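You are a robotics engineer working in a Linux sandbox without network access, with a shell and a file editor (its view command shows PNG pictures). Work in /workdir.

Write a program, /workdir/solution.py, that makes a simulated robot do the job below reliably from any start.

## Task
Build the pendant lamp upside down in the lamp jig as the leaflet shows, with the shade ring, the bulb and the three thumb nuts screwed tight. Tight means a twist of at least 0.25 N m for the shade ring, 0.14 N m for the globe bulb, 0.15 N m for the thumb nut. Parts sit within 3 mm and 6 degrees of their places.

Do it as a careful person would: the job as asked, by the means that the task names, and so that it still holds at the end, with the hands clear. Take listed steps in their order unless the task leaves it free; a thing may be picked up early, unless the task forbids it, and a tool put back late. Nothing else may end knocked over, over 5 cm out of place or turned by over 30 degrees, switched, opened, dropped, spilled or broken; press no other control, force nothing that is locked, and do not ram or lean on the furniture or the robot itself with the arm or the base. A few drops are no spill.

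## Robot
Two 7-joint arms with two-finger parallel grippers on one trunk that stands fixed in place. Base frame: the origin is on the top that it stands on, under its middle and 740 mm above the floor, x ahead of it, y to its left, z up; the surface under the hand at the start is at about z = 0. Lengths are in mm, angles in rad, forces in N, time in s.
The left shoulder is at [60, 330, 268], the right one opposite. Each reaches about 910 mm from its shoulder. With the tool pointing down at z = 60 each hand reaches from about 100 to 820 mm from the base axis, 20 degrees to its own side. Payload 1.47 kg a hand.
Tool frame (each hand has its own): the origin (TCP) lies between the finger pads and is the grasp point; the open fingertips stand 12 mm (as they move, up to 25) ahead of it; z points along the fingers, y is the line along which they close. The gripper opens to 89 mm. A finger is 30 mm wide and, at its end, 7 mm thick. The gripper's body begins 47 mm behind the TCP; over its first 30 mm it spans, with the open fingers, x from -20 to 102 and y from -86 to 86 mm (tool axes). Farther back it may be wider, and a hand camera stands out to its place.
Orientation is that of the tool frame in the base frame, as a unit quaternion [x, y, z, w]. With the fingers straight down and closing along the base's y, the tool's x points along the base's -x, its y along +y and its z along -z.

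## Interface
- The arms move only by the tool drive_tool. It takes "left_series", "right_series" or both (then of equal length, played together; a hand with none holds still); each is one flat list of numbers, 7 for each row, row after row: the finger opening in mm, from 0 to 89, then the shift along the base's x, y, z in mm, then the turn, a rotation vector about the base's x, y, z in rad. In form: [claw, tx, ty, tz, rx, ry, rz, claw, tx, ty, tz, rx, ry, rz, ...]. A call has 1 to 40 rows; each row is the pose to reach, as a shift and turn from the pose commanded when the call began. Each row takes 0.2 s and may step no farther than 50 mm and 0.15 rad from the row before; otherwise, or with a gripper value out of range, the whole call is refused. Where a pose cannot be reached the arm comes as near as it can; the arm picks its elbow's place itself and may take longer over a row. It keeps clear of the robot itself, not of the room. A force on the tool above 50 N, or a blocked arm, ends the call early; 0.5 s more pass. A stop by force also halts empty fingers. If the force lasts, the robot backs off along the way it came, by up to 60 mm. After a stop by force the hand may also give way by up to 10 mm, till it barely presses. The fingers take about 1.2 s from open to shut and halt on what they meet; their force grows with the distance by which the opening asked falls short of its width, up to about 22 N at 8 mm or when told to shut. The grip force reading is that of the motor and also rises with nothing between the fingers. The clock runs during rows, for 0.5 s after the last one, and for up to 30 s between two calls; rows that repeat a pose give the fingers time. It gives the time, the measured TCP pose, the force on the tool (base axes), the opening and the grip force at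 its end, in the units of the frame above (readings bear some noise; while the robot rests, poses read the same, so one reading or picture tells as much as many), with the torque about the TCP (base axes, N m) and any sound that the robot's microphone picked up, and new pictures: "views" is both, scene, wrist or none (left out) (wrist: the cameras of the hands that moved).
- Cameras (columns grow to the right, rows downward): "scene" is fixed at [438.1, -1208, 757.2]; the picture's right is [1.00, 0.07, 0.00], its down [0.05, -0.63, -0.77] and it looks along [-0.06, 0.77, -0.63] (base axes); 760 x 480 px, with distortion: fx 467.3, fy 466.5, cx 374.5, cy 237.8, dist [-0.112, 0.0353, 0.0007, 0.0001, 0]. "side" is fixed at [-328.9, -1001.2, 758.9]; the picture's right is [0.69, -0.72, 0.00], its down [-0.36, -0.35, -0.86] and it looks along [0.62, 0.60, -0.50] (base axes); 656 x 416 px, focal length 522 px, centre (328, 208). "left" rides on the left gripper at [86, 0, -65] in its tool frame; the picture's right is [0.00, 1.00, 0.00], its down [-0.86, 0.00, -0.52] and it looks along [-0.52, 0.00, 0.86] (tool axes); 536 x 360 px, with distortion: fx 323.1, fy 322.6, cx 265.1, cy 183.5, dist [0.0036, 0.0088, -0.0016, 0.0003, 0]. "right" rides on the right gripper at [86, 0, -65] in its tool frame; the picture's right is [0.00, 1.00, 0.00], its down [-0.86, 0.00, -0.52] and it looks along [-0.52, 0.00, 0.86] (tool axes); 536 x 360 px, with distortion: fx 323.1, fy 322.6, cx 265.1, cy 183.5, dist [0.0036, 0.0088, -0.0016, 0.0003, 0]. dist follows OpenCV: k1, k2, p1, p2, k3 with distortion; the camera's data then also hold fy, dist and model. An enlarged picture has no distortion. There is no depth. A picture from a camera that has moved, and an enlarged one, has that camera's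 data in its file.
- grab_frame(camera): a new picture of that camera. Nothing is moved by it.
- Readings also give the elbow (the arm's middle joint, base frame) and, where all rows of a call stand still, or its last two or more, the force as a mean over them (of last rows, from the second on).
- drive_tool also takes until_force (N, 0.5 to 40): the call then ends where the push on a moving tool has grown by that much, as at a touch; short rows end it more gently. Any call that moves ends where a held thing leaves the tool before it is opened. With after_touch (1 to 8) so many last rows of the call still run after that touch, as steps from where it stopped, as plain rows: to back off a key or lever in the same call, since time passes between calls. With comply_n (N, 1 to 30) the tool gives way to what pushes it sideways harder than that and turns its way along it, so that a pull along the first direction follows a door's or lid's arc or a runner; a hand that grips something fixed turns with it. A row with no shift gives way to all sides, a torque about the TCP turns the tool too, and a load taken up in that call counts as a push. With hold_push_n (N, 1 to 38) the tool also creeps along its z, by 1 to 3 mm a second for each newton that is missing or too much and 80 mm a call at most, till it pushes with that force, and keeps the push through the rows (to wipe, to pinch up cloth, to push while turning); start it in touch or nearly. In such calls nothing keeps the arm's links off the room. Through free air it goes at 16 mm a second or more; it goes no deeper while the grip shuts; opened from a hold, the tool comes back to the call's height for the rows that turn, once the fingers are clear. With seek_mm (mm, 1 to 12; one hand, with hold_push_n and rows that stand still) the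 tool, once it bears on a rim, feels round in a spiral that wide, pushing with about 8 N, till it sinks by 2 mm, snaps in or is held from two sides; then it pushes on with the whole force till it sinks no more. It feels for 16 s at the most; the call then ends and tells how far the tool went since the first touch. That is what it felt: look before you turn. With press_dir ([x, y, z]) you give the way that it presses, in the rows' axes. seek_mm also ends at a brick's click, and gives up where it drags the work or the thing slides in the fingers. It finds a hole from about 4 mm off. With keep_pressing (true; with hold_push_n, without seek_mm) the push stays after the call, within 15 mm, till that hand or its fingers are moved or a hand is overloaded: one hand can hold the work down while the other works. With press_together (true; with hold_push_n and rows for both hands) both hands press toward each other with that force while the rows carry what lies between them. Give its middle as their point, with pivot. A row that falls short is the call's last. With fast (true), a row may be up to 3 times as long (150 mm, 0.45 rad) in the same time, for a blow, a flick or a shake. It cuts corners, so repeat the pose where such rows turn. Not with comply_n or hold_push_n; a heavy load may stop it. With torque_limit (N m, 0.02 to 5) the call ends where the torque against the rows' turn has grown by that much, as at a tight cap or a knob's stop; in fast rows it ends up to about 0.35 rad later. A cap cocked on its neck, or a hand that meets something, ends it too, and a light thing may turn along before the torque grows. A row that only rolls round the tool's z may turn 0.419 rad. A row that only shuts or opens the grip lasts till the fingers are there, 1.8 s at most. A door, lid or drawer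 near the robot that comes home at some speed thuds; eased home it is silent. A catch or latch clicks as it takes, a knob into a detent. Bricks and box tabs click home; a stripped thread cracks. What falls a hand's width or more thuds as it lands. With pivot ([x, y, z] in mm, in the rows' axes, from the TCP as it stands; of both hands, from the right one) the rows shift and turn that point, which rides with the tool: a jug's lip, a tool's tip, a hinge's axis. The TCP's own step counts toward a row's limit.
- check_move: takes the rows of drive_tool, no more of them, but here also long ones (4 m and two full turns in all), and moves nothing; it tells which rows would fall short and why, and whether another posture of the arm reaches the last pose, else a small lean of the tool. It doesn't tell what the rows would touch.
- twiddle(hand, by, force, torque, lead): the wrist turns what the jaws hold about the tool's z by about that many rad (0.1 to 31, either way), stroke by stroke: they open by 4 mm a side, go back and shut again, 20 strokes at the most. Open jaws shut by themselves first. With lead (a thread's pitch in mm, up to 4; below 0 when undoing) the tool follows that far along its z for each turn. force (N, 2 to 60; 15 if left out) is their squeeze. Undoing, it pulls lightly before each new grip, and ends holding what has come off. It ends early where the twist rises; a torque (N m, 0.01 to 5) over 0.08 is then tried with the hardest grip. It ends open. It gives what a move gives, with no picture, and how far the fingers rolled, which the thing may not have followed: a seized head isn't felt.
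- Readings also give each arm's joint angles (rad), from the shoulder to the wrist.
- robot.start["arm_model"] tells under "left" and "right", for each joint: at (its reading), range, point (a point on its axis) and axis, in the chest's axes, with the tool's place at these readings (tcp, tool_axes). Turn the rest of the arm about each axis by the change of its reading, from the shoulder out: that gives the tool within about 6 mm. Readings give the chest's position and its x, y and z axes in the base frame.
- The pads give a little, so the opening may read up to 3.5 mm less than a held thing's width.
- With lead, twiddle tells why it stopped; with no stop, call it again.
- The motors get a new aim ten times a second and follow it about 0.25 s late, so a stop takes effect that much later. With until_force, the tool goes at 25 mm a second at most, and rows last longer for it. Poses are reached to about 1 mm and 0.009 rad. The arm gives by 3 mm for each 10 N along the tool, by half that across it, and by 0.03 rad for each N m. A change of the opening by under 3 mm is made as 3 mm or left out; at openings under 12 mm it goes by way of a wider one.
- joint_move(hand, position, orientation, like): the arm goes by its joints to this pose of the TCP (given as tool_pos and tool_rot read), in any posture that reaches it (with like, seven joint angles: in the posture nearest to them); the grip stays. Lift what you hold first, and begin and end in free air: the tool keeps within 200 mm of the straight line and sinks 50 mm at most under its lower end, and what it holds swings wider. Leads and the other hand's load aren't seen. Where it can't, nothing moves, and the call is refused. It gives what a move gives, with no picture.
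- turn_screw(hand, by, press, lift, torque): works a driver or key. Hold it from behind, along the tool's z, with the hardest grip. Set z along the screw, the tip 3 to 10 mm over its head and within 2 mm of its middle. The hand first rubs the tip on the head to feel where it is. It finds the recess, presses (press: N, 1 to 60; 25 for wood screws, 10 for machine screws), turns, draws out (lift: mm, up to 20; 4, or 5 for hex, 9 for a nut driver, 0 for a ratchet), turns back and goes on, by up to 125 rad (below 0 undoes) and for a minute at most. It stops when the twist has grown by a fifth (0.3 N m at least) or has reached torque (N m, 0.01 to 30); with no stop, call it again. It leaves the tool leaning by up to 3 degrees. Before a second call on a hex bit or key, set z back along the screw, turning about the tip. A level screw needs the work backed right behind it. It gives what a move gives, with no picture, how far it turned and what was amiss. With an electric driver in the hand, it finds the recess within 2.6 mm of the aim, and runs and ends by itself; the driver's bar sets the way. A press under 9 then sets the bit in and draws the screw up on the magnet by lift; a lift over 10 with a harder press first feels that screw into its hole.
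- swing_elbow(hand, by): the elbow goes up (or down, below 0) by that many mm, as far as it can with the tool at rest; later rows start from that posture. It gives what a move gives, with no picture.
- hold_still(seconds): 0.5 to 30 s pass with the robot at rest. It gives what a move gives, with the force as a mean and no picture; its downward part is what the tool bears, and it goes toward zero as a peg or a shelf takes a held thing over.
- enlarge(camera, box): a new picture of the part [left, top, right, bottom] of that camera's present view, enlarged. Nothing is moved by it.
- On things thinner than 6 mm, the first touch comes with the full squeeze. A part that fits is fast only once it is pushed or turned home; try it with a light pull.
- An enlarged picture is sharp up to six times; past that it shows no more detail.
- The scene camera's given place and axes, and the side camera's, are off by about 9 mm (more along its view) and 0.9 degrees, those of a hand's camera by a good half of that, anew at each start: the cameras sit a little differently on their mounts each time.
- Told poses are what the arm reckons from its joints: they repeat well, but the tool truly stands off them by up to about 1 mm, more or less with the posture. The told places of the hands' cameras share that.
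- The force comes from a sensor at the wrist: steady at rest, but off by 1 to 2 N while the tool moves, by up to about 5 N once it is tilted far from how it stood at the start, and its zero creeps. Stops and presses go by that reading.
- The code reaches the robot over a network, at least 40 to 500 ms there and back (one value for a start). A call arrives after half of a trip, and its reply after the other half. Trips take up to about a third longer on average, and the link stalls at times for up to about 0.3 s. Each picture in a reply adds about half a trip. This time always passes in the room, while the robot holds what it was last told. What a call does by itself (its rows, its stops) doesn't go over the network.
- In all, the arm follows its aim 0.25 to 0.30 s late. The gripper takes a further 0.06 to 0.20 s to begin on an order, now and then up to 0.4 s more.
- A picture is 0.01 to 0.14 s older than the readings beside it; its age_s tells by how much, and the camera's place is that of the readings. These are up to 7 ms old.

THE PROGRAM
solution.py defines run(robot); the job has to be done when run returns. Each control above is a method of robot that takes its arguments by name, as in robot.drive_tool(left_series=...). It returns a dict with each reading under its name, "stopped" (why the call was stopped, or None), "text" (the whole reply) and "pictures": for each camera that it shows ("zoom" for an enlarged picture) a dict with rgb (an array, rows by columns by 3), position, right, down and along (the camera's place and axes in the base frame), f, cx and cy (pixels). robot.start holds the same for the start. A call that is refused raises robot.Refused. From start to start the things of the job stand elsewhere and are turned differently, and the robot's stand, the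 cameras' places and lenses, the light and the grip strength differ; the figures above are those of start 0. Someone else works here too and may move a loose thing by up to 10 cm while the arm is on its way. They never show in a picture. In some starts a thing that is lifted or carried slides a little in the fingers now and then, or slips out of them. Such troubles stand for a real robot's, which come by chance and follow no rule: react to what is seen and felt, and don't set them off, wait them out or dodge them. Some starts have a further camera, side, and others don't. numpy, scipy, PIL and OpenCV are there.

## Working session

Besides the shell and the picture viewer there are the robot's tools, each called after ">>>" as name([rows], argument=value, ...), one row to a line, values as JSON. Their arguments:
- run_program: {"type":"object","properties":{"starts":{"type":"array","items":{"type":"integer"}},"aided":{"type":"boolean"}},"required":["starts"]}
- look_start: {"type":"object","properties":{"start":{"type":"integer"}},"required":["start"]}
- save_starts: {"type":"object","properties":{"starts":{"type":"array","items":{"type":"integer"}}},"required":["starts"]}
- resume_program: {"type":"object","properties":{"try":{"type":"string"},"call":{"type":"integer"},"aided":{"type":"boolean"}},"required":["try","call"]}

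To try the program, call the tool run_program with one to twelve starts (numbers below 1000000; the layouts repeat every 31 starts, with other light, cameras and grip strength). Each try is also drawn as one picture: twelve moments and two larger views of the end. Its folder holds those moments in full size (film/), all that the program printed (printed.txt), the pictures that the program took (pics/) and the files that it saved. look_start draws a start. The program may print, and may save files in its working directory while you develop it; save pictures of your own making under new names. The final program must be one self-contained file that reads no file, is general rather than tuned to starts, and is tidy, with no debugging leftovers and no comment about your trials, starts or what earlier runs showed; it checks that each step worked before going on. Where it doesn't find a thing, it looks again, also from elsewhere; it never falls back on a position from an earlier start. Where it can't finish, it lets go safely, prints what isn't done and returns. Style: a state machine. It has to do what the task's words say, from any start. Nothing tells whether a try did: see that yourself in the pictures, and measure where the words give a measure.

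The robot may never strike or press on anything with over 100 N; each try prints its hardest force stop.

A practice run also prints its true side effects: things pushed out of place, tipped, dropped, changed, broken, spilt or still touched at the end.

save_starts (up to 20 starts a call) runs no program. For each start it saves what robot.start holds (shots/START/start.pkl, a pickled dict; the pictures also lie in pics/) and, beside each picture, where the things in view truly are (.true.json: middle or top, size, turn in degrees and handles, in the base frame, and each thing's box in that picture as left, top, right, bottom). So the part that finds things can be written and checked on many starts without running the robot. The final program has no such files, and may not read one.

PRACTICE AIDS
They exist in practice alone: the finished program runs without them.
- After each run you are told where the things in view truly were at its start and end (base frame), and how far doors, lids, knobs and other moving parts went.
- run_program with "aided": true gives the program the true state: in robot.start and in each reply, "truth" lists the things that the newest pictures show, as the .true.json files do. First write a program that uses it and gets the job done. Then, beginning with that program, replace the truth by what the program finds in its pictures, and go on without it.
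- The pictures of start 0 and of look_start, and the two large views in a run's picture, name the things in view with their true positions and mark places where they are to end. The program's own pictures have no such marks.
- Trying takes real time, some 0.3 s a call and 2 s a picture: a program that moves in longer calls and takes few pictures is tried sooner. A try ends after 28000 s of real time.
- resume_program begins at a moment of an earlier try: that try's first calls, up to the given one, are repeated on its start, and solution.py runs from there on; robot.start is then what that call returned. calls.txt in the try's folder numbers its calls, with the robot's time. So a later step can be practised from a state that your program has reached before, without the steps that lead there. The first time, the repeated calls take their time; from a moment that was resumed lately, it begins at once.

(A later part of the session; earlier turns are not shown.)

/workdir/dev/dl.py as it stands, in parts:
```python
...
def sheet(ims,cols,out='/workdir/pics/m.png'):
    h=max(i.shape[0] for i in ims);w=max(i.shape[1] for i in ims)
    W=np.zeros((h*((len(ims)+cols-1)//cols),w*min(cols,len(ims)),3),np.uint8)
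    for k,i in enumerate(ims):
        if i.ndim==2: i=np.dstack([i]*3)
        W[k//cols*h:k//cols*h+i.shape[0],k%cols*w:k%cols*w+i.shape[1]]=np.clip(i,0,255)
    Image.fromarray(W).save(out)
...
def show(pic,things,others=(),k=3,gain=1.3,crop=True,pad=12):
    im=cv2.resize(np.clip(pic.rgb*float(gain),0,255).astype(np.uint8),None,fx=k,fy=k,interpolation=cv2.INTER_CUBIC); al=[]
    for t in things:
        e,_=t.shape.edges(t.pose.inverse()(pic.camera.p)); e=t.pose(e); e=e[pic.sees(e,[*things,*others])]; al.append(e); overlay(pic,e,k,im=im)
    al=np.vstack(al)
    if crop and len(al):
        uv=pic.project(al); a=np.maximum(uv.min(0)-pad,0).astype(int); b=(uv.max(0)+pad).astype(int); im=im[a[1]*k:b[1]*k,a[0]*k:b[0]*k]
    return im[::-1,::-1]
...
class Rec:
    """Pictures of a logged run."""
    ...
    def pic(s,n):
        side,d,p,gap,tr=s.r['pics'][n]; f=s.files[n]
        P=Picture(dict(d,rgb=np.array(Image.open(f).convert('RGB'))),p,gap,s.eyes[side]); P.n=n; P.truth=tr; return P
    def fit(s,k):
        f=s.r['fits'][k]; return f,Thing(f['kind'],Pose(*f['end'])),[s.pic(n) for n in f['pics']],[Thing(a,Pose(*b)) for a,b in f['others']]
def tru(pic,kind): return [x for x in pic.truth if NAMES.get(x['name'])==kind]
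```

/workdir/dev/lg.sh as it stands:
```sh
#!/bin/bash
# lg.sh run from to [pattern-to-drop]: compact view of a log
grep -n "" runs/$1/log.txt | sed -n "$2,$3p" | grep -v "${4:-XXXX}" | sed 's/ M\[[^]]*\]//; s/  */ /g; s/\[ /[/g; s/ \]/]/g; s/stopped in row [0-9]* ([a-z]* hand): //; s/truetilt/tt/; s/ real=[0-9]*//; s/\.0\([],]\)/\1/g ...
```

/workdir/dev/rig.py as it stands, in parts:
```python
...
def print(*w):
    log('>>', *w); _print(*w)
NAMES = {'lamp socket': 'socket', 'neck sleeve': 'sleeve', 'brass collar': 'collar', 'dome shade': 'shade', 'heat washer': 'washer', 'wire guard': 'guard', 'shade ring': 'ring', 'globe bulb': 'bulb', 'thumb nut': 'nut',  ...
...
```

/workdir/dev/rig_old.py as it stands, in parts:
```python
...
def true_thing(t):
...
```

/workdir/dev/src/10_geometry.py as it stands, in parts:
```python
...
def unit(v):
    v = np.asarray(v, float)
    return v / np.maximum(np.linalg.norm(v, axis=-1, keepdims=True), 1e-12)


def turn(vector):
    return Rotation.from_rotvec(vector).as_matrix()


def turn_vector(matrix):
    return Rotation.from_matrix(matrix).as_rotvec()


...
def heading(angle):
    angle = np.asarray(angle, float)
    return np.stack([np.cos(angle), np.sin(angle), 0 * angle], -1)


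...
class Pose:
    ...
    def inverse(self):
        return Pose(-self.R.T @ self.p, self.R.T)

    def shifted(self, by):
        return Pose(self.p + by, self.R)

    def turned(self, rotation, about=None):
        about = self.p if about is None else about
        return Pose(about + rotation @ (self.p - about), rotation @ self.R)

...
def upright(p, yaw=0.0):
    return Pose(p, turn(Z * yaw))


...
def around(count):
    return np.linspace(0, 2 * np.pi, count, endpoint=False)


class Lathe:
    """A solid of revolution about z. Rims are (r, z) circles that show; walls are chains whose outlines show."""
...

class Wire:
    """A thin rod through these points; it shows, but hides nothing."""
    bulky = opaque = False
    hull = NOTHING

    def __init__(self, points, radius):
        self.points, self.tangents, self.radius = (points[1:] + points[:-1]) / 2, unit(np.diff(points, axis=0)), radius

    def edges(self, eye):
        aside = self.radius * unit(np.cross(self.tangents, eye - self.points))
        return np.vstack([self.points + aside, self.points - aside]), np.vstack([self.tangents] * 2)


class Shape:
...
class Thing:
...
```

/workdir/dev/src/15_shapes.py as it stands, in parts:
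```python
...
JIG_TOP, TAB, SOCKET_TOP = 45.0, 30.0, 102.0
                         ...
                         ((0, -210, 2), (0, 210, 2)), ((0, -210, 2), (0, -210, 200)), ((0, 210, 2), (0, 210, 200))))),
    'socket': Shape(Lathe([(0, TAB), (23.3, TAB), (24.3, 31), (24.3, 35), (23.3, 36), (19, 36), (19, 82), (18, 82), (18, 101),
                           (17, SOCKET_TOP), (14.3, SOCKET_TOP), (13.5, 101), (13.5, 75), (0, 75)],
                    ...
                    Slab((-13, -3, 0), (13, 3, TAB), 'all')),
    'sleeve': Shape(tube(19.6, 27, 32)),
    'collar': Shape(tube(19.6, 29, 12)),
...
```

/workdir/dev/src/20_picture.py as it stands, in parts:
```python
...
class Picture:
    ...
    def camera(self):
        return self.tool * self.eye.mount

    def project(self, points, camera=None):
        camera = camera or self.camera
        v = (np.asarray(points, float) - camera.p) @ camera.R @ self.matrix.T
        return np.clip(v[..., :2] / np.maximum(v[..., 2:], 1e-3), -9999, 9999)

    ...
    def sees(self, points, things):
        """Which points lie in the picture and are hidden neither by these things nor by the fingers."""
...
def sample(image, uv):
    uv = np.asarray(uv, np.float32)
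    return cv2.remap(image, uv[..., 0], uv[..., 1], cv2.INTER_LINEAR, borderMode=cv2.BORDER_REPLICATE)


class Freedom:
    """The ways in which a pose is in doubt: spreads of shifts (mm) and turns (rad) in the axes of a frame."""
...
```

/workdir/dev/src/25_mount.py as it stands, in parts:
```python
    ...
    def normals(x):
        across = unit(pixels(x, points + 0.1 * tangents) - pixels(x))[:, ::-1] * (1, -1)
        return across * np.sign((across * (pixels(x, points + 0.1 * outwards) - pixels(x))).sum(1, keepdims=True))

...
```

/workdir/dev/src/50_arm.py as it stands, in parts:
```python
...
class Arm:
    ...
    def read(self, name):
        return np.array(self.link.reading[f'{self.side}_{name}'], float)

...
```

View /workdir/runs/029_start0/film.png

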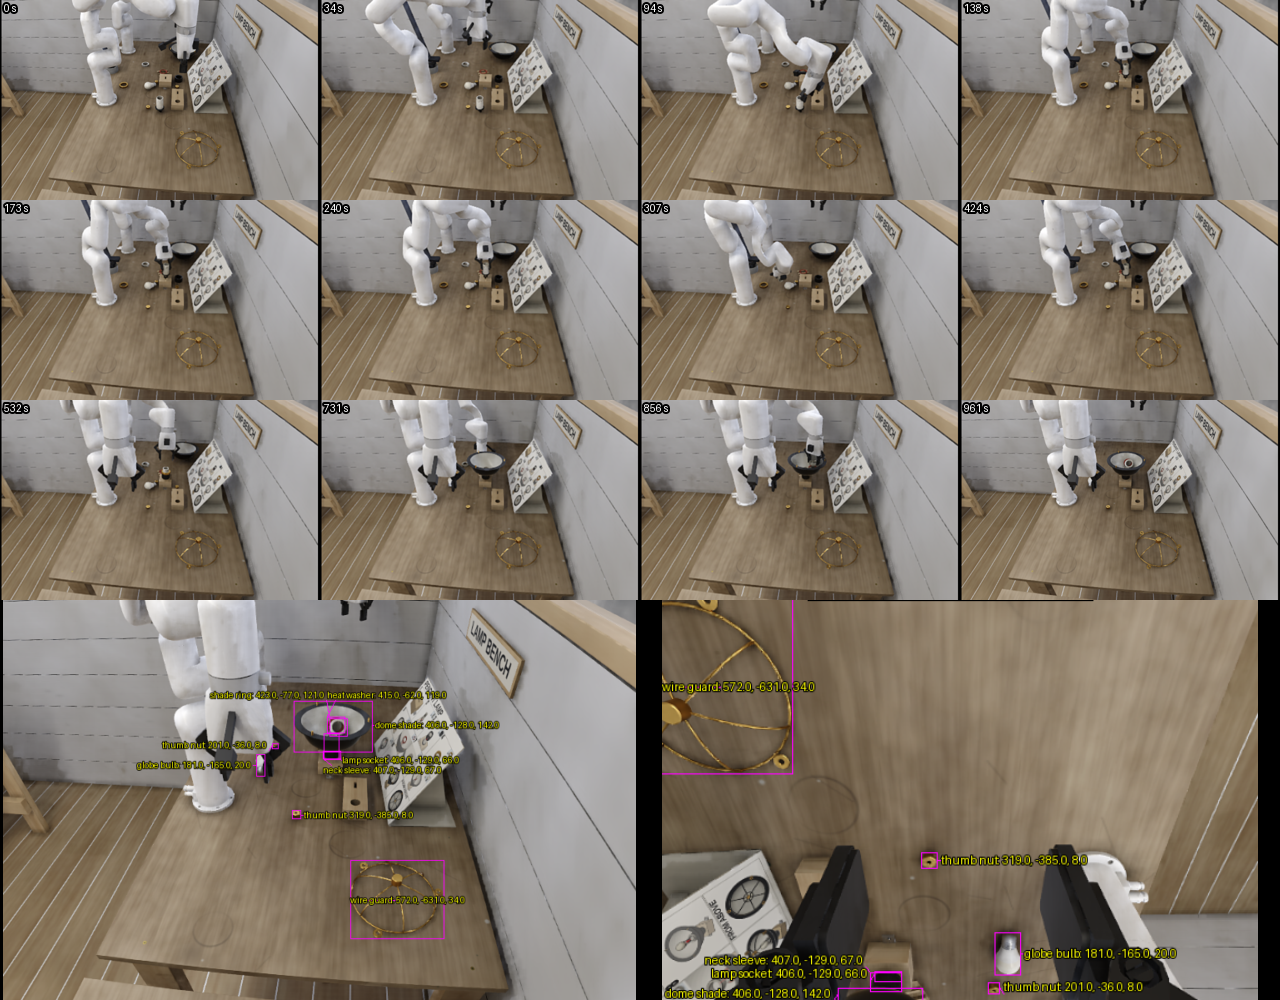

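```bash
cd /workdir; for s in 9 10 17; do echo "== $s"; grep -n "^[A-Z>]\|sight\|tab\|height\|REFUS\|fit.* socket" runs/029_start$s/log.txt | sed 's/  */ /g; s/ real=[0-9]*//; s/truetilt/tt/; s/moved \[[^]]*\]//; s/\[ /[/g' | awk '/fit/{c++; if(c>3)next} !/fit/{if($0~/ALIGN/)c=0} {print}' | grep -v "RECOVER\|INSERT t\|PLAN" | cut -c1-150 | head -48; done
```

```text
== 9
1:SURVEY t=0 
23: tab socket [510.9 -185.4 5.4] tilt 56.8 ERR [-2. 5. 2.3] tt 55
26:APPROACH t=46.9 right socket spot=None
30: sight@41 40 [(0.44, 364), (0.43, 363), (0.26, 283)]  socket [513.6 -190.9 3.4] tilt 55.4 ERR [0. 0.2 1.4] tt 55 
31: tab socket [513.6 -190.9 3.4] tilt 55.4 ERR [0. 0.2 1.4] tt 55
32:GRIP t=84.3 
38:ALIGN t=94.6 
41: fit0@49 (0.45, 200) 0.46  socket [405.9 -130.3 99.4] tilt 1.0 ERR [-0.6 0.5 0.4] yawerr 25 tt 0 
44: fit2@51 (0.47, 199) 0.48  socket [405.2 -130. 70. ] tilt 0.5 ERR [-1.2 0.9 1. ] yawerr 24 tt 1 
52: fit4@57 (0.48, 199) 0.48  socket [404.1 -128.9 45.2] tilt 1.8 ERR [-0.4 0.6 0.2] yawerr 24 tt 1 
95:>> INSERT: the socket does not go on
98:ALIGN t=140.3 
100: fit18@95 (0.54, 200) 0.54  socket [405.8 -130.1 99.7] tilt 0.5 ERR [-0.6 0.1 -0.3] yawerr 7 tt 1 
103: fit20@97 (0.53, 200) 0.54  socket [405.3 -129.3 69.9] tilt 0.3 ERR [-0.8 0.4 -0.1] yawerr 7 tt 1 
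111: fit22@103 (0.55, 176) 0.55  socket [405.2 -129. 43.1] tilt 0.5 ERR [-0.8 -0.4 0.1] yawerr 8 tt 1 
156:>> INSERT: the socket does not go on
159:ALIGN t=185.3 
161: fit36@143 (0.54, 211) 0.53  socket [405.6 -129.4 99.9] tilt 0.7 ERR [0.1 0.2 -0.2] yawerr 7 tt 1 
164: fit38@145 (0.52, 199) 0.52  socket [405.8 -130.5 70.2] tilt 0.7 ERR [-0.7 -0.1 0.2] yawerr 7 tt 1 
172: fit40@151 (0.55, 177) 0.54  socket [405.1 -129.6 43.3] tilt 0.8 ERR [-0.2 0.3 0.2] yawerr 7 tt 2 
215:>> INSERT: the socket does not go on
218:SET_ASIDE t=227.9 
227: sight@196 60 [(0.18, 366), (0.23, 331), (0.19, 304)]  socket [260. 158. 0.] tilt 0.0 ERR [-79. -34. 27.] tt 95 FAILED
228:>> Looking for the socket.
229:SEARCH t=240.9 
236: sight@206 40 [(0.69, 839)]  collar [158.5 38. -2.3] tilt 0.0 ERR [0.5 -0. -2.3] tt 0 
237: sight@206 40 [(0.65, 867)]  shade [475.5 239.7 -0.1] tilt 0.0 ERR [0.5 -0.3 -0.1] yawerr -0 tt 0 
238: sight@206 40 [(0.6, 798)]  washer [381. 40.1 12.3] tilt 0.0 ERR [1. 0.1 -2.7] tt 0 
239: sight@206 40 [(0.57, 982)]  ring [331.6 -89.9 -0.3] tilt 0.0 ERR [0.6 0.1 -0.3] tt 0 
240: sight@206 40 [(0.54, 296)]  nut [229.9 -51. -0.4] tilt 0.0 ERR [0.9 2. -0.4] tt 0 
241: tab socket [292.5 171.4 25. ] tilt 93.4 ERR [0.1 -0.1 -2.1] tt 95
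244:APPROACH t=256.4 right socket spot=[295.4 194.4 26.9]
247: sight@209 40 [(0.19, 304), (0.4, 138), (0.26, 215)]  socket [416. 230. 25.5] tilt 92.8 ERR [31.6 14.9 -1. ] tt 95 
248: tab socket [416. 230. 25.5] tilt 92.8 ERR [31.6 14.9 -1. ] tt 95
250:APPROACH t=274.3 right socket spot=None
252: sight@211 40 [(0.34, 337), (0.25, 338), (0.23, 256)]  socket [288.6 169.8 24.1] tilt 89.7 ERR [-3.6 -1.7 0.3] tt 95 
253: tab socket [288.6 169.8 24.1] tilt 89.7 ERR [-3.6 -1.7 0.3] tt 95
255:APPROACH t=283.9 right socket spot=[295.4 194.4 26.9]
257: sight@213 40 [(0.22, 286), (0.23, 186), (0.38, 137)]  socket [414.2 229.5 28.9] tilt 96.5 ERR [30.2 14.3 -0.9] tt 95 
258: tab socket [414.2 229.5 28.9] tilt 96.5 ERR [30.2 14.3 -0.9] tt 95
260:APPROACH t=294.7 right socket spot=None
262: sight@215 40 [(0.34, 321), (0.22, 261), (0.19, 249)]  socket [287.3 169.2 20.8] tilt 86.4 ERR [-5.1 -2.4 -0.1] tt 95 
263: tab socket [287.3 169.2 20.8] tilt 86.4 ERR [-5.1 -2.4 -0.1] tt 95
265:APPROACH t=304.6 right socket spot=[295.4 194.4 26.9]
268: sight@218 40 [(0.18, 321), (0.3, 206), (0.42, 134)]  socket [414.9 229.6 28.9] tilt 97.5 ERR [31. 14.3 -1.8] tt 95 
269: tab socket [414.9 229.6 28.9] tilt 97.5 ERR [31. 14.3 -1.8] tt 95
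271:APPROACH t=315.8 right socket spot=None
273: sight@220 40 [(0.37, 351), (0.34, 319), (0.19, 273)]  socket [291.7 171. 29.9] tilt 95.7 ERR [-0.9 -0.6 0.9] tt 95 
== 10
1:SURVEY t=0 
23: tab socket [482.5 -182.1 25.6] tilt 92.9 ERR [0.8 -0.4 -0. ] tt 94
26:APPROACH t=60.9 right socket spot=[295.4 194.7 26.9]
30: sight@41 40 [(0.44, 289), (0.23, 313)]  socket [481.7 -181.7 30.4] tilt 95.6 ERR [0.2 0.6 2.4] tt 94 
31: tab socket [481.7 -181.7 30.4] tilt 95.6 ERR [0.2 0.6 2.4] tt 94
32:GRIP t=94.9 
37:>> GRIP: the fingers do not get to the socket
40:SEARCH t=106.6 
47: sight@56 40 [(0.47, 1049)]  socket [482.6 -181.9 24.8] tilt 92.6 ERR [1. 0.2 -0.5] tt 94 
48: sight@56 40 [(0.62, 722)]  sleeve [441.5 39.2 -0.5] tilt 0.0 ERR [2.5 1.2 -0.5] tt 0 
49: sight@56 40 [(0.7, 695)]  collar [303.6 -275.6 -0.3] tilt 0.0 ERR [-0.4 1.4 -0.3] tt 0 
50: sight@56 40 [(0.58, 963)]  washer [263.1 -97.1 14.2] tilt 0.0 ERR [2.1 0.9 -0.8] tt 0 
51: sight@56 40 [(0.51, 468)]  bulb [398.1 -412. 12.8] tilt 80.9 ERR [-1.4 0.6 -0.6] tt 79 
52: sight@56 40 [(0.6, 442)]  nut [530.5 -136. 0.6] tilt 0.0 ERR [1.5 0. 0.6] tt 0 
55:APPROACH t=122.1 right socket spot=[295.4 194.7 26.9]
58: sight@59 40 [(0.5, 296)]  socket [481.8 -182.7 28. ] tilt 93.8 ERR [0.3 -0.4 1.6] tt 94 
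59: tab socket [481.8 -182.7 28. ] tilt 93.8 ERR [0.3 -0.4 1.6] tt 94
60:GRIP t=136.8 
67:SET_ASIDE t=150.4 
72: fit0@70 (0.41, 268) 0.41  socket [295.4 194.1 80.5] tilt 95.5 ERR [-1. 0.7 1.6] tt 95 
79: sight@77 60 [(0.5, 302)]  socket [299.5 190.5 29.8] tilt 94.7 ERR [0. 1.1 1.6] tt 95 
81:APPROACH t=176.9 right socket spot=None
84: sight@80 40 [(0.54, 347)]  socket [299.7 190.3 29.1] tilt 93.7 ERR [0.4 0.6 1.8] tt 95 
85: tab socket [299.7 190.3 29.1] tilt 93.7 ERR [0.4 0.6 1.8] tt 95
86:GRIP t=186.0 
92:ALIGN t=198.2 
94: REFUSED joint_move right [411.1 -122.4 178.5] refused: it found no way there; nothing moved
96: fit1@88 (0.44, 206) 0.45  socket [407.4 -128.9 99.4] tilt 1.2 ERR [-0.5 -0.4 1.4] yawerr 0 tt 2 
99: fit3@90 (0.51, 206) 0.5  socket [406.7 -127.8 70.8] tilt 0.5 ERR [-0.6 0.9 1.8] yawerr -0 tt 3 
107: fit5@96 (0.4, 134) 0.41  socket [407.4 -127.3 17.4] tilt 2.3 ERR [0.9 0.3 1.3] yawerr 1 tt 2 
111: height socket 16.6
112:CHECK t=223.3 
116:>> The socket stands too high.
117: height socket 19.2
119:APPROACH t=226.5 right socket spot=None
122: tab socket [406.9 -129. 19.5] tilt 0.4 ERR [2.1 -0.4 4.5] yawerr 29 tt 0
123:GRIP t=234.4 
129:ALIGN t=245.6 
132: fit9@111 (0.42, 209) 0.41  socket [406.1 -129.3 96.5] tilt 0.8 ERR [1. -1. 0.5] yawerr 25 tt 1 
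135: fit11@113 (0.41, 210) 0.43  socket [406. -129.1 70.8] tilt 0.3 ERR [0.8 -1. 1.8] yawerr 25 tt 1 
142: fit13@118 (0.46, 210) 0.47  socket [406.6 -129.2 46.6] tilt 0.4 ERR [0.5 -0.6 1.6] yawerr 25 tt 1 
186:>> INSERT: the socket does not go on
189:ALIGN t=305.7 
191: fit27@157 (0.43, 209) 0.43  socket [405. -129.5 100.3] tilt 0.3 ERR [1. -0.7 1.3] yawerr 17 tt 1 
194: fit29@159 (0.45, 208) 0.44  socket [405.6 -128.4 70.8] tilt 0.4 ERR [0.8 -0.7 1.8] yawerr 16 tt 1 
200: fit31@163 (0.47, 210) 0.47  socket [406.6 -128.7 46.8] tilt 0.4 ERR [1.2 -0.7 1.8] yawerr 18 tt 2 
243:>> INSERT: the socket does not go on
246:SET_ASIDE t=361.4 
== 17
1:SURVEY t=0 
23: tab socket [257. -99. 0.5] tilt 0.0 ERR [1. -0. 0.5] yawerr -28 tt 0
26:APPROACH t=55.4 left socket spot=None
29: sight@40 40 [(0.3, 209), (0.3, 322), (0.25, 337)]  socket [258.5 -98. 0.9] tilt 0.0 ERR [2.5 1. 0.9] yawerr -28 tt 0 
30: tab socket [258.5 -98. 0.9] tilt 0.0 ERR [2.5 1. 0.9] yawerr 36 tt 0
31:GRIP t=85.3 
37:ALIGN t=97.4 
39: fit0@47 (0.47, 214) 0.47  socket [406.8 -133.3 99.1] tilt 1.6 ERR [-0.2 1.8 0.1] yawerr 28 tt 0 
42: fit2@49 (0.46, 219) 0.46  socket [405.5 -130. 70.9] tilt 0.4 ERR [0.2 -0. 0.9] yawerr 27 tt 1 
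50: fit4@55 (0.44, 215) 0.44  socket [405.4 -131.1 45.6] tilt 0.3 ERR [-0.4 0.2 0.6] yawerr 28 tt 2 
93:>> INSERT: the socket does not go on
96:ALIGN t=153.3 
98: fit18@93 (0.47, 217) 0.48  socket [405.9 -130.5 99.8] tilt 0.8 ERR [-0.6 0.9 -0.2] yawerr 26 tt 1 
101: fit20@95 (0.46, 218) 0.47  socket [403.7 -130.2 70. ] tilt 0.6 ERR [-0.9 0.5 1. ] yawerr 27 tt 2 
109: fit22@101 (0.46, 226) 0.46  socket [403.9 -128.3 45.8] tilt 1.1 ERR [-1.4 2. 0.7] yawerr 26 tt 2 
153:>> INSERT: the socket does not go on
156:ALIGN t=209.7 
158: fit36@140 (0.46, 207) 0.47  socket [405.1 -129.3 100.3] tilt 0.5 ERR [-0.3 1.7 0.3] yawerr 27 tt 2 
161: fit38@142 (0.47, 211) 0.47  socket [406.1 -130.8 69.8] tilt 0.1 ERR [0.1 1.3 0.8] yawerr 27 tt 2 
169: fit40@148 (0.44, 209) 0.44  socket [405.7 -130.9 45.8] tilt 0.3 ERR [-0.2 1.3 0.8] yawerr 28 tt 2 
213:>> INSERT: the socket does not go on
216:SET_ASIDE t=265.5 
225: sight@194 60 [(0.29, 387), (0.21, 323), (0.15, 335)]  socket [340. -440.1 0. ] tilt 0.0 ERR [-76. 39.9 27. ] tt 95 FAILED
226:>> Looking for the socket.
227:SEARCH t=282.8 
234: sight@204 40 [(0.59, 721)]  sleeve [390.8 -246.7 -1.5] tilt 0.0 ERR [0.8 -0.7 -1.5] tt 0 
235: sight@204 40 [(0.65, 467)]  bulb [300.6 -260.2 9.6] tilt 76.1 ERR [0.3 -1.7 -0.3] tt 79 
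236: tab socket [371. -456.8 25.9] tilt 94.3 ERR [-0.4 -1.2 -1.9] tt 95
239:APPROACH t=301.8 right socket spot=None
242: sight@207 40 [(0.54, 325)]  socket [371.4 -455.6 28.2] tilt 94.6 ERR [0. -0.1 0. ] tt 95 
243: tab socket [371.4 -455.6 28.2] tilt 94.6 ERR [0. -0.1 0. ] tt 95
244:GRIP t=318.3 
250:ALIGN t=330.3 
253: fit55@215 (0.49, 185) 0.53  socket [404.6 -130.6 99.2] tilt 2.0 ERR [3.3 0.1 -0.8] yawerr -27 tt 1 
256: fit57@217 (0.48, 186) 0.48  socket [407.3 -130.2 70.4] tilt 0.1 ERR [4.4 0.7 0.4] yawerr -28 tt 3 
262: fit59@221 (0.57, 181) 0.57  socket [405.7 -130.8 44.1] tilt 3.2 ERR [2.2 -0.2 -1. ] yawerr -28 tt 2 
306:>> INSERT: the socket does not go on
309:ALIGN t=390.1 
310:>> ALIGN: the right hand finds no way
313:ALIGN t=391.7 
314:>> ALIGN: the right hand finds no way
315:FINISH t=391.7 
316:SET_ASIDE t=391.7 
318: fit73@261 (0.58, 182) 0.54  socket [338.9 -439.3 56.1] tilt 3.8 ERR [0.2 -1.7 -0. ] yawerr -6 tt 1 
325: sight@268 60 []  socket [340. -440.1 0. ] tilt 0.0 ERR [66. -52.1 27. ] tt 95 FAILED
326:>> Looking for the socket.
328:>> Not done: socket, sleeve, collar, shade, washer, ring, bulb, guard, nut, nut, nut.
```

```bash
cd /workdir; cat > /tmp/v.py <<'E'
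exec(open('/workdir/dev/dl.py').read())
ims=[]
for s,n in ((0,54),(17,47),(9,49),(2,53),(0,214),(17,215),(10,88),(10,111)):
    p=Rec(f'029_start{s}').pic(n); im=np.clip(255*(p.rgb/255.)**0.6,0,255).astype(np.uint8)[::-1,::-1]
    ims.append(cv2.resize(im[90:330,170:370],None,fx=2,fy=2,interpolation=cv2.INTER_CUBIC)); print(tru(p,'socket')[0]['yaw'], np.degrees(p.tool.yaw).round())
sheet(ims,4)
E
python3 /tmp/v.py
```

```text
7.0 101.0
-126.0 101.0
50.0 139.0
-128.0 89.0
92.0 -178.0
117.0 26.0
-82.0 -122.0
-119.0 -88.0
```

View /workdir/pics/m.png

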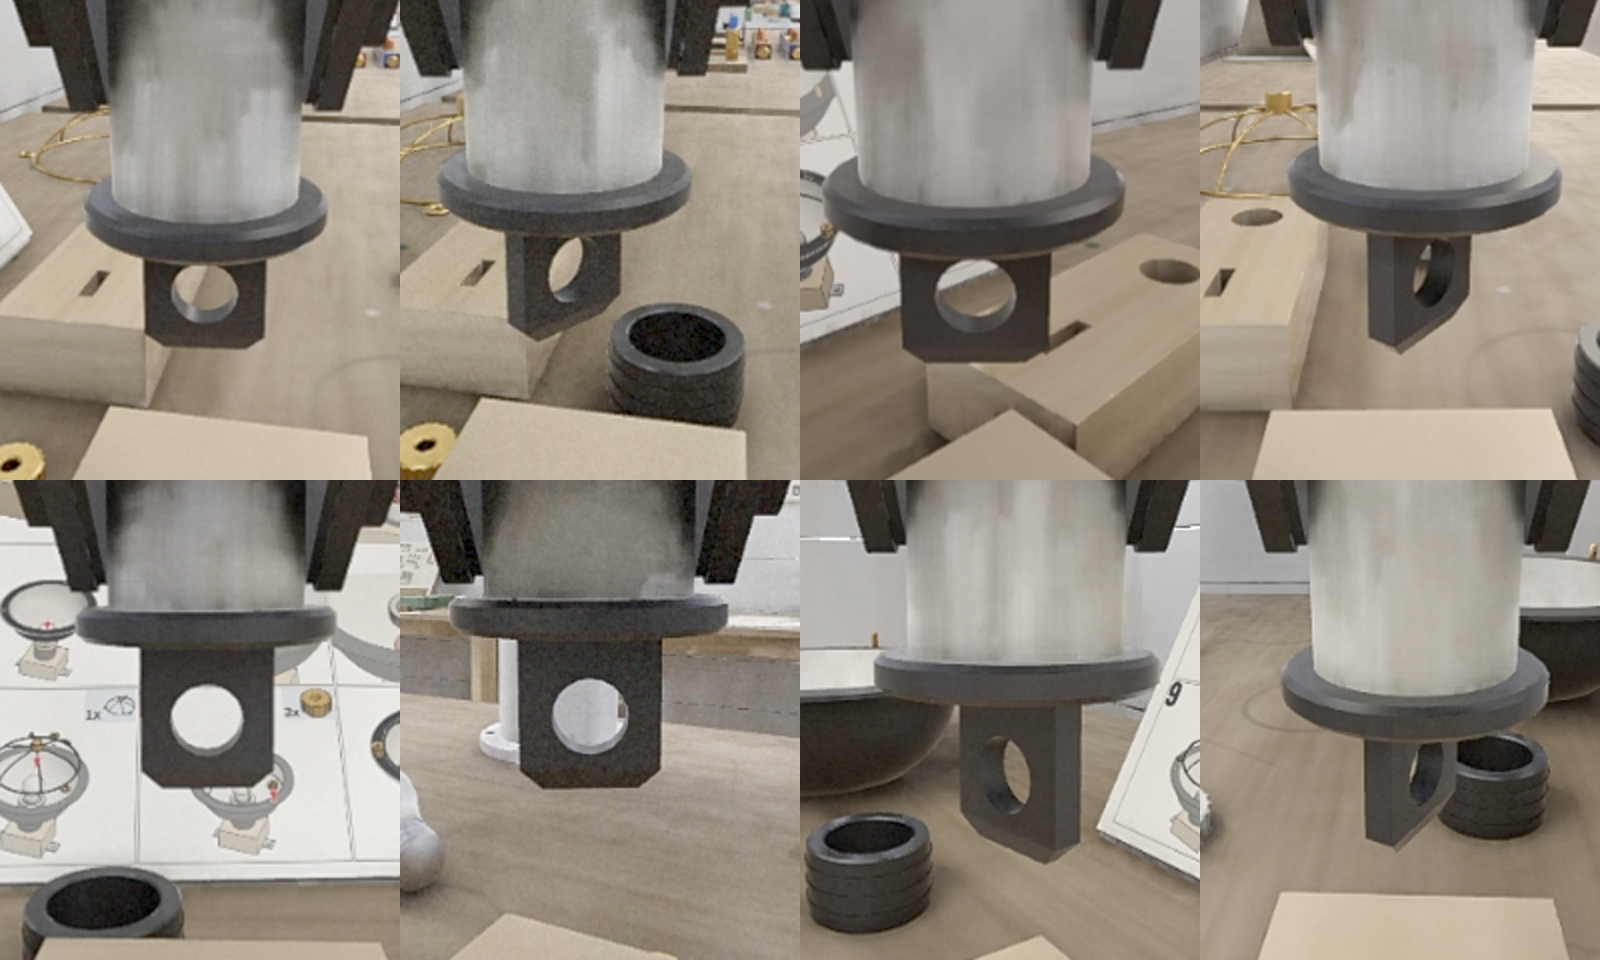

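```bash
cd /workdir; python3 - <<'E'
s=open('dev/src/10_geometry.py').read()
s=s.replace('''class Wire:
''','''class Plate:
    """A convex outline of (x, z) corners, that thick along y, with a round hole (z, radius) through it."""
    bulky = opaque = True

    def __init__(self, corners, thickness, hole):
        self.corners, self.half, self.hole = np.array(corners, float) @ [X, Z], thickness / 2, hole
        self.ends = np.roll(self.corners, -1, 0)
        self.normals = unit(np.cross(Y, self.corners - self.ends))
        self.hull = np.vstack([self.corners + side * self.half * Y for side in (1, -1)])

    def distance(self, points):
        outline = (points @ self.normals.T - (self.corners * self.normals).sum(1)).max(-1)
        hole = self.hole[1] - np.hypot(points[..., 0], points[..., 2] - self.hole[0])
        return np.max([outline, hole, np.abs(points[..., 1]) - self.half], 0)

    def edges(self, eye):
        ring, lines = heading(around(30))[:, [0, 2, 1]], []
        points = [self.hole[1] * ring + self.hole[0] * Z + side * self.half * Y for side in (1, -1)]
        tangents = [np.cross(Y, ring)] * 2
        for a, b in zip(self.corners, self.ends):
            lines += [(a + side * self.half * Y, b + side * self.half * Y) for side in (1, -1)] + [(a - self.half * Y, a + self.half * Y)]
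        for a, b in lines:
            count = int(np.linalg.norm(b - a) / 1.3)
            points.append(np.linspace(a, b, count + 2)[1:-1])
            tangents.append(np.tile(unit(b - a), (count, 1)))
        return np.vstack(points), np.vstack(tangents)


class Wire:
''')
open('dev/src/10_geometry.py','w').write(s)
E
cat > dev/calib.py <<'E'
# joint least squares of shape parameters and poses on recorded pictures
exec(open('/workdir/dev/dl.py').read())
def calib(kind,make,P,obs,fixed=(),rounds=4,sig=0.8):
    names=[k for k in P if k not in fixed]; P=dict(P); poses=[o[1] for o in obs]
    for it in range(rounds):
        sh=make(**P); per=[make(**{**P,k:P[k]+0.013}) for k in names]; rows=[];rhs=[];info=[]
        n=len(names)+6*len(obs)
        for i,(pic,_,others,centre) in enumerate(obs):
            pose=poses[i]; eye=pose.inverse()(pic.camera.p); L,T=sh.edges(eye)
            seen=pic.sees(pose(L),[Thing(kind,pose,sh),*others]); uv=pic.project(pose(L))
            al=unit(pic.project(pose(L+0.1*T))-uv); ac=al[:,::-1]*(1,-1); reach=2.5 if it==0 else 1.5
            off=np.arange(-reach,reach+.01,0.25); lines=uv[:,None]+off[:,None]*ac[:,None]
            g=np.linalg.norm(sample(pic.tones,lines+0.5*ac[:,None])-sample(pic.tones,lines-0.5*ac[:,None]),axis=-1)
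            k=g.argmax(1); ok=seen&(k>0)&(k<len(off)-1)&(g.max(1)>0.05)
            w=np.maximum(g-0.8*g.max(1,keepdims=True),0)+1e-9; d=w@off/w.sum(1)
            J=np.zeros((len(L),n))
            for j,s2 in enumerate(per):
                L2=s2.edges(eye)[0]
                if L2.shape==L.shape: J[:,j]=((pic.project(pose(L2))-uv)*ac).sum(1)/0.013
            c=pose(sh.middle); b=len(names)+6*i
            for j,e in enumerate(np.eye(3)):
                J[:,b+j]=((pic.project(pose(L)+0.05*e)-uv)*ac).sum(1)/0.05
                J[:,b+3+j]=((pic.project(pose.turned(turn(e*0.001),c)(L))-uv)*ac).sum(1)/0.001
            wt=1/np.sqrt(1+(d/0.7)**2)/0.9
            rows.append((J*wt[:,None])[ok]); rhs.append((d*wt)[ok]); info.append((ok.sum(),round(float(np.abs(d[ok]).mean()),2)))
            pr=np.zeros((6,n)); pr[:3,b:b+3]=np.eye(3)/sig; pr[3:,b+3:b+6]=np.eye(3)/0.02
            ctr=pose((0,0,sh.hull[:,2].max()/2))
            rows.append(pr); rhs.append(np.r_[(centre-ctr)/sig,turn_vector(obs[i][1].R@pose.R.T)/0.02])
        rows.append(np.eye(len(names),n)/1.5); rhs.append(np.zeros(len(names)))
        A=np.vstack(rows); x=np.linalg.lstsq(A,np.concatenate(rhs),rcond=None)[0]
        for j,k in enumerate(names): P[k]+=x[j]
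        for i in range(len(obs)):
            b=len(names)+6*i; poses[i]=poses[i].turned(turn(x[b+3:b+6]),poses[i](sh.middle)).shifted(x[b:b+3])
    sd=np.sqrt(np.diag(np.linalg.inv(A.T@A)))
    print({k:f'{P[k]:.2f}±{sd[j]:.2f}' for j,k in enumerate(names)}); 
    err=np.array([p((0,0,sh.hull[:,2].max()/2))-o[3] for p,o in zip(poses,obs)]); print('err mean',err.mean(0),'sd',err.std(0),'res',np.mean([i[1] for i in info]),len(obs))
    return P,poses
def truth_pose(kind,t):
    th=true_thing(dict(t,tilt=t['tilt'] if t['tilt']>20 else 0)); return th.pose
def others_of(pic,kind):
    return [true_thing(t) for t in pic.truth if t['name'] in NAMES and NAMES[t['name']]!=kind]
E
cat > /tmp/v.py <<'E'
exec(open('/workdir/dev/calib.py').read())
def make(w=13,t=6,ch=3.6,hz=13.8,hr=7,fr=24,f0=31.2,f1=34.8,ft=36,r=19,rt=19,zt=100,ri=13.6,fl=80,cr=5,fb=22.6):
    return Shape(Lathe([(0,30),(fb,30),(fr,f0),(fr,f1),(fb,ft),(r,ft),(r,zt),(17.5,102),(ri,102),(ri,fl),(0,fl)],
      [(rt,zt),(ri,102),(fr,f1),(fr,f0),(r,ft),(fb,30),(ri,fl),(cr,fl)],[[(r,37),(r,81)],[(rt,84),(rt,99)]]),
      Plate([(-w,30),(-w,ch),(ch-w,0),(w-ch,0),(w,ch),(w,30)],t,(hz,hr)))
import inspect; P={k:v.default*1.0 for k,v in inspect.signature(make).parameters.items()}
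obs=[]; sh=make(**P)
for s in (0,2,9,10,17):
    R=Rec(f'029_start{s}'); last=None
    for n in R.r['pics']:
        if n<38: continue
        tr=[x for x in R.r['pics'][n][4] if x['name']=='lamp socket']
        if not tr or tr[0]['tilt']>3: continue
        d=R.r['pics'][n][1]; dist=np.linalg.norm(np.array(d['position'])-tr[0]['centre'])
        if dist>230 or (last is not None and np.linalg.norm(np.array(d['position'])-last)<12): continue
        p=R.pic(n); oth=others_of(p,'socket')
        if any(o.kind in('washer','ring') and o.pose.p[2]>60 for o in oth): continue
        last=np.array(d['position']); oth+=[Thing('jig',upright((405,-130,0),np.pi/2))]
        pose=truth_pose('socket',tr[0]); th=Thing('socket',pose,sh)
        pose,q,c=fit(th,[p],Freedom(upright(th.middle),(.7,.7,.7),(.015,.015,.01)),oth)
        if q>0.35 and c>60: obs.append((p,pose,oth,np.array(tr[0]['centre'])))
print(len(obs)); P,poses=calib('socket',make,P,obs)
ims=[show(obs[k][0],[Thing('socket',poses[k],make(**P))],obs[k][2],k=2,gain=1.5) for k in range(0,len(obs),max(1,len(obs)//9))][:10]; sheet(ims,5)
E
time python3 /tmp/v.py
```

```text
118
{'w': '13.08±0.01', 't': '5.77±0.02', 'ch': '3.49±0.02', 'hz': '13.42±0.02', 'hr': '7.14±0.01', 'fr': '24.81±0.01', 'f0': '30.97±0.02', 'f1': '34.67±0.02', 'ft': '35.91±0.02', 'r': '19.12±0.01', 'rt': '18.99±1.50', 'zt': '99.48±0.04', 'ri': '13.89±0.02', 'fl': '79.48±0.09', 'cr': '5.13±0.04', 'fb': '23.62±0.03'}
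err mean [0.16 0.1  0.49] sd [0.63 0.64 0.68] res 0.3884745762711865 118
real	0m36.435s
user	0m53.846s
sys	0m2.443s
```

View /workdir/pics/m.png

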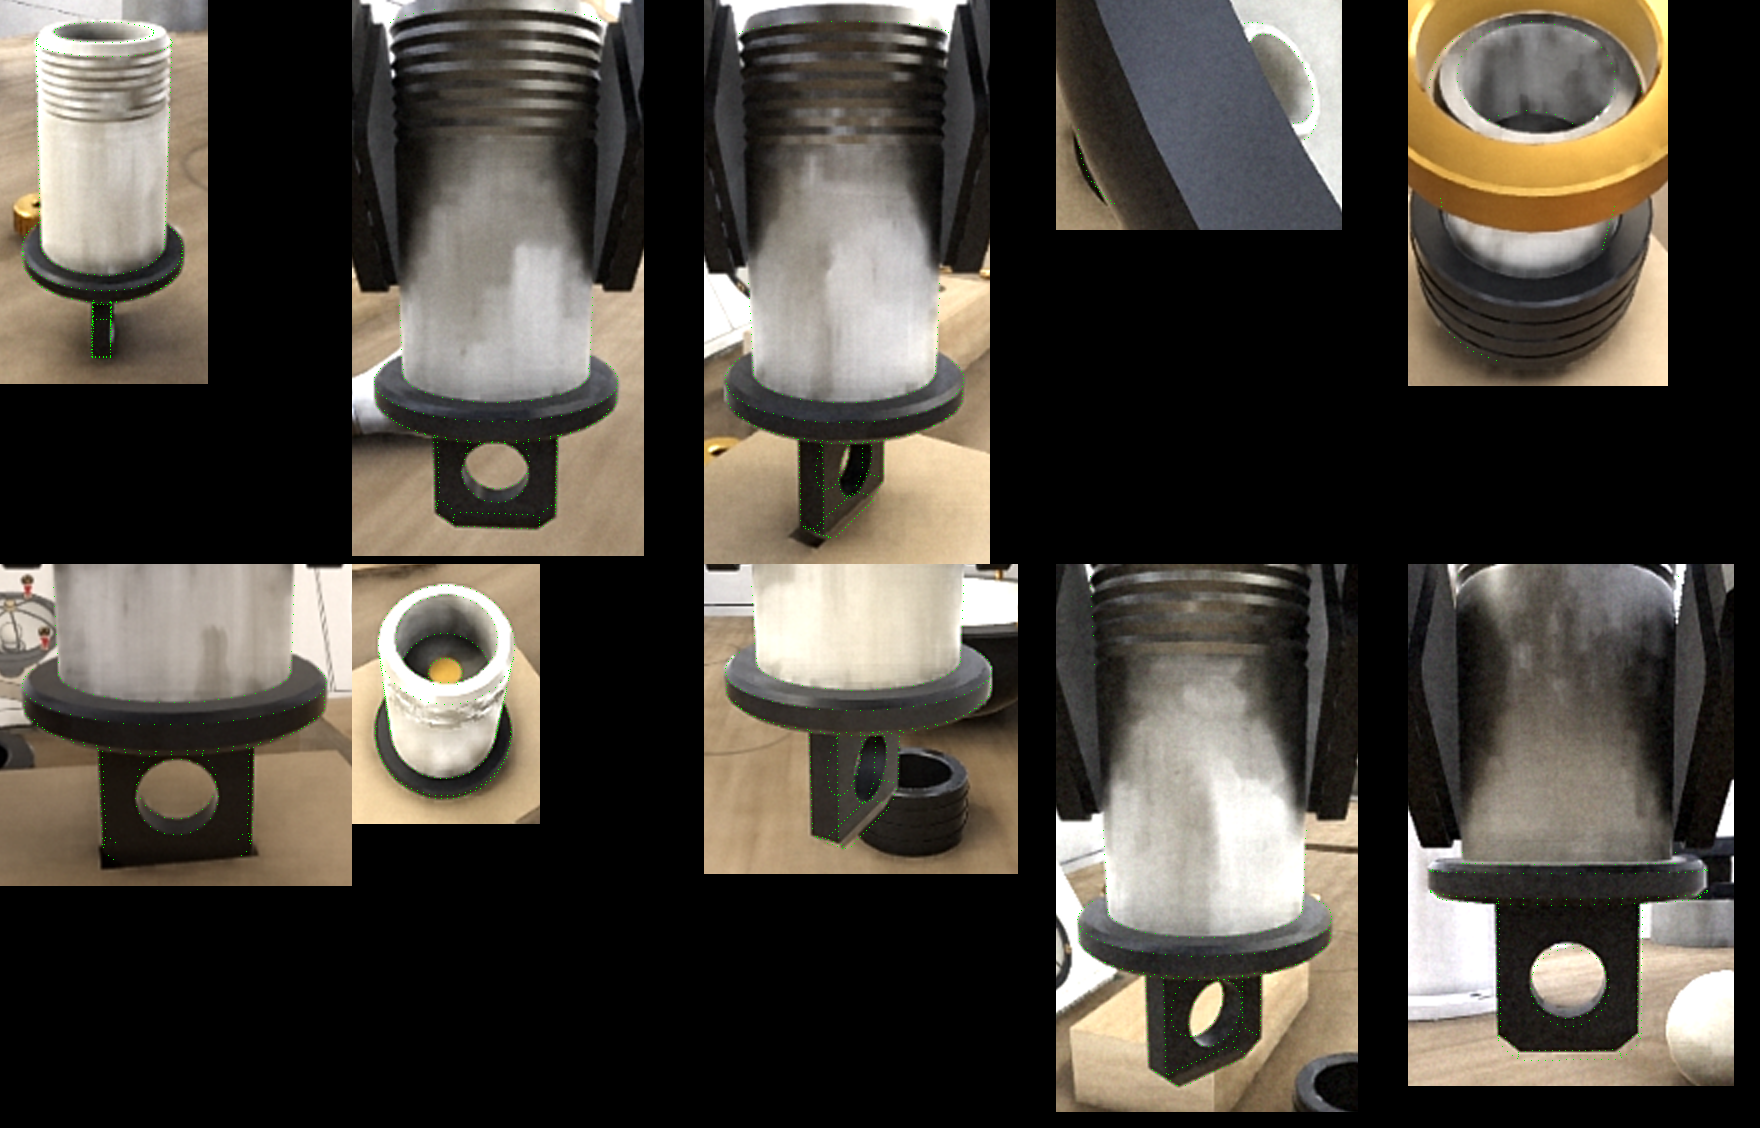

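```bash
cd /workdir; python3 - <<'E'
s=open('dev/src/15_shapes.py').read()
a=s.index("    'socket': Shape("); b=s.index("    'sleeve'")
s=s[:a]+"""    'socket': Shape(Lathe([(0, TAB), (23.6, TAB), (24.8, 31), (24.8, 34.7), (23.6, 36), (19.1, 36), (19.1, 99.7), (17.5, SOCKET_TOP),
                           (13.9, SOCKET_TOP), (13.9, 79.5), (0, 79.5)],
                          [(19, 99.6), (13.9, SOCKET_TOP), (13.9, 79.5), (5.1, 79.5), (24.8, 34.7), (24.8, 31), (19.1, 36), (23.6, TAB)],
                          [[(19.1, 37), (19.1, 81)], [(18.9, 84), (18.9, 99)]]),
                    Plate([(-13.05, TAB), (-13.05, 3.5), (-9.6, 0), (9.6, 0), (13.05, 3.5), (13.05, TAB)], 5.8, (13.4, 7.1))),
"""+s[b:]
open('dev/src/15_shapes.py','w').write(s)
E
dev/lg.sh 029_start10 26 38; dev/lg.sh 029_start10 92 96; dev/lg.sh 029_start9 244 330 "tab \|PLAN\|sight" | head -50; python3 - <<'E'
import pickle
r=pickle.load(open('/workdir/runs/029_start9/rec.pkl','rb')); last=None
for n,v in r['pics'].items():
    s=[x['centre'] for x in v[4] if x['name']=='dome shade']
    if s and s!=last: print(n,s); last=s
E
```

```text
26:APPROACH t=60.9 right socket spot=[295.4 194.7 26.9]
27: #38 86.4 joint l p[459.1,350.8,370.2] F[0.5,0.3,-0.1] g88.8 
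28: #39 88.3 drive r p[276.2,-666.9,370.1] F[-0.3,0,-0.3] g55.9 
29: #40 94.9 joint r p[557.2,-220.7,112.1] F[-0.4,0.3,-0.7] g55.9 
30: sight@41 40 [(0.44, 289), (0.23, 313)] moved [-0.6 1. 2.5] socket [481.7 -181.7 30.4] tilt 95.6 ERR [0.2 0.6 2.4] tt 94 
31: tab socket [481.7 -181.7 30.4] tilt 95.6 ERR [0.2 0.6 2.4] tt 94
32:GRIP t=94.9 
33: #42 97.8 drive r p[560,-219.8,104] F[0.2,-0.1,0.1] g55.9 
34: #43 101.3 driveF r p[557.4,-220.1,55.1] F[0,-0.2,-0.2] g55.9 
35: #44 103.4 driveF r p[557.7,-219.7,41.2] F[-0.8,-0.2,-0.4] g55.9 TOUCH
36: #45 104.8 driveF r p[558.1,-220,41.2] F[-0.3,-0.1,0.1] g55.9 TOUCH
37:>> GRIP: the fingers do not get to the socket
38:RECOVER t=104.8 
92:ALIGN t=198.2 
93: #86 199.5 drive r p[242.8,134.9,102.5] F[-0.2,0.8,-1.6] g38.0 
94: REFUSED joint_move right [411.1 -122.4 178.5] refused: it found no way there; nothing moved
95: #87 205.1 joint r p[401.5,-137.4,178.3] F[-0.2,0.4,-1.6] g38.0 
96: fit1@88 (0.44, 206) 0.45 moved [-0.5 0.4 0.] socket [407.4 -128.9 99.4] tilt 1.2 ERR [-0.5 -0.4 1.4] yawerr 0 tt 2 
244:APPROACH t=256.4 right socket spot=[295.4 194.4 26.9]
245: #207 272.1 drive r p[259.9,158.2,330.2] F[0.3,0.1,-0.5] g56.0 
246: #208 274.3 joint r p[316.5,181.8,106.2] F[0.5,-0.1,-0.4] g56.0 
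250:APPROACH t=274.3 right socket spot=None
251: #210 283.9 joint r p[277.9,160.3,79.1] F[0.4,0.4,-0.3] g56.0 
255:APPROACH t=283.9 right socket spot=[295.4 194.4 26.9]
256: #212 294.7 joint r p[313,180.7,110.1] F[0.2,0.2,-0.1] g56.0 
260:APPROACH t=294.7 right socket spot=None
261: #214 304.6 joint r p[274.1,157.3,72.4] F[0.4,-0.3,-0.5] g56.0 
265:APPROACH t=304.6 right socket spot=[295.4 194.4 26.9]
266: #216 313.5 drive r p[273.8,157,87.1] F[0.8,0,-0.4] g56.0 
267: #217 315.8 joint r p[311.9,180.1,109.8] F[0.2,0,-0.4] g56.0 
271:APPROACH t=315.8 right socket spot=None
272: #219 326.2 joint r p[274.1,157.1,69.1] F[0.7,0.3,-0.3] g56.0 
276:APPROACH t=326.2 right socket spot=[295.4 194.4 26.9]
277: #221 334.8 drive r p[274.2,156.3,83.7] F[0.9,0.4,0.3] g56.0 
278: #222 337.0 joint r p[315.8,181.9,109.2] F[0.8,0.1,-0.3] g56.0 
281:GRIP t=337.0 
282: #224 340.0 drive r p[318.1,181.4,99.9] F[0.7,0.2,-0.3] g56.0 
283: #225 343.1 driveF r p[334.2,189.9,54.5] F[0.5,0.2,-0.2] g56.0 
284: #226 344.9 driveF r p[341.5,193.3,35] F[0.6,0,-0.4] g56.0 
285: #227 346.5 drive r p[341.4,193.4,34.9] F[0.7,0.5,-0.3] g38.0 
286: #228 348.3 drive r p[341.7,193.4,75.3] F[-0.4,-0.3,-2.4] g38.0 
287:SET_ASIDE t=348.3 
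288: #229 350.5 drive r p[341.3,193.4,329.9] F[0.5,0.3,-1.7] g38.0 
289: #230 355.1 joint r p[259.7,154.7,342.5] F[1.1,-0.1,-1.5] g38.0 
290: #231 357.1 drive r p[260.2,155.1,87] F[0.3,0.3,-1.8] g38.0 
291: fit55@232 (0.47, 107) 0.36 moved [0.6 1. -1.6] socket [296.5 195.9 80.2] tilt 95.2 ERR [0.1 -0.5 0.6] tt 97 
292: #233 358.1 drive r p[259.1,152.9,66.7] F[0.3,-0.2,-1.3] g38.0 
293: #234 361.3 driveF r p[259,154,49.2] F[0.3,0.2,-1.8] g38.0 
294: #235 364.3 driveF r p[259.4,153.4,35.6] F[0.3,0.3,-0.1] g38.0 TOUCH
295: #236 365.5 driveF r p[259.3,153.4,35.7] F[0,-0.1,0.4] g38.0 TOUCH
296: #237 366.9 drive r p[259.4,153.3,35.6] F[0.1,0.1,-0.5] g50.0 
297: #238 368.3 drive r p[290.7,162.7,109.1] F[-0.3,0.4,-0.4] g50.0 
300:APPROACH t=368.3 right socket spot=None
301: #240 376.6 drive r p[291.2,162.6,108.6] F[0.1,-0.1,-0.4] g56.0 
302: #241 377.6 drive r p[290.5,162.3,138.6] F[0.1,-0.1,-0.1] g56.0 
303: #242 383.6 joint r p[202.2,98.9,134.1] F[0.5,0.5,-0.2] g56.0 
304: #243 384.6 drive r p[201.4,99.5,89.2] F[0.5,0.3,0] g56.0 
307:GRIP t=384.6 
308: #245 386.6 drive r p[207,104.3,83.7] F[0.4,0.3,0] g56.0 
309: #246 389.8 driveF r p[228.7,128.1,47] F[0.2,0.2,-0.1] g56.0 
310: #247 391.6 driveF r p[239,138.5,32.3] F[0.3,0.1,-0.4] g56.0 
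311: #248 393.7 drive r p[238.8,138.4,32.3] F[-0.1,-0.3,-0.2] g37.6 
312: #249 395.4 drive r p[238.9,138.5,72.2] F[0.4,0.1,-1.8] g37.6 
313:ALIGN t=395.4 
314: REFUSED joint_move right [395.8 -130.4 179.1] refused: it found no way there; nothing moved
315: REFUSED joint_move right [395.8 -130.4 179.1] refused: it found no way there; nothing moved
316: #250 397.0 drive r p[239.4,138,147] F[0.2,0.1,-2.2] g37.6 
317: #251 400.7 joint r p[414.3,-130.3,178.9] F[0.2,-0.2,-1.8] g37.6 
3 [[475.0, 240.0, 47.0]]
232 [[481.0, 240.0, 47.0]]
```

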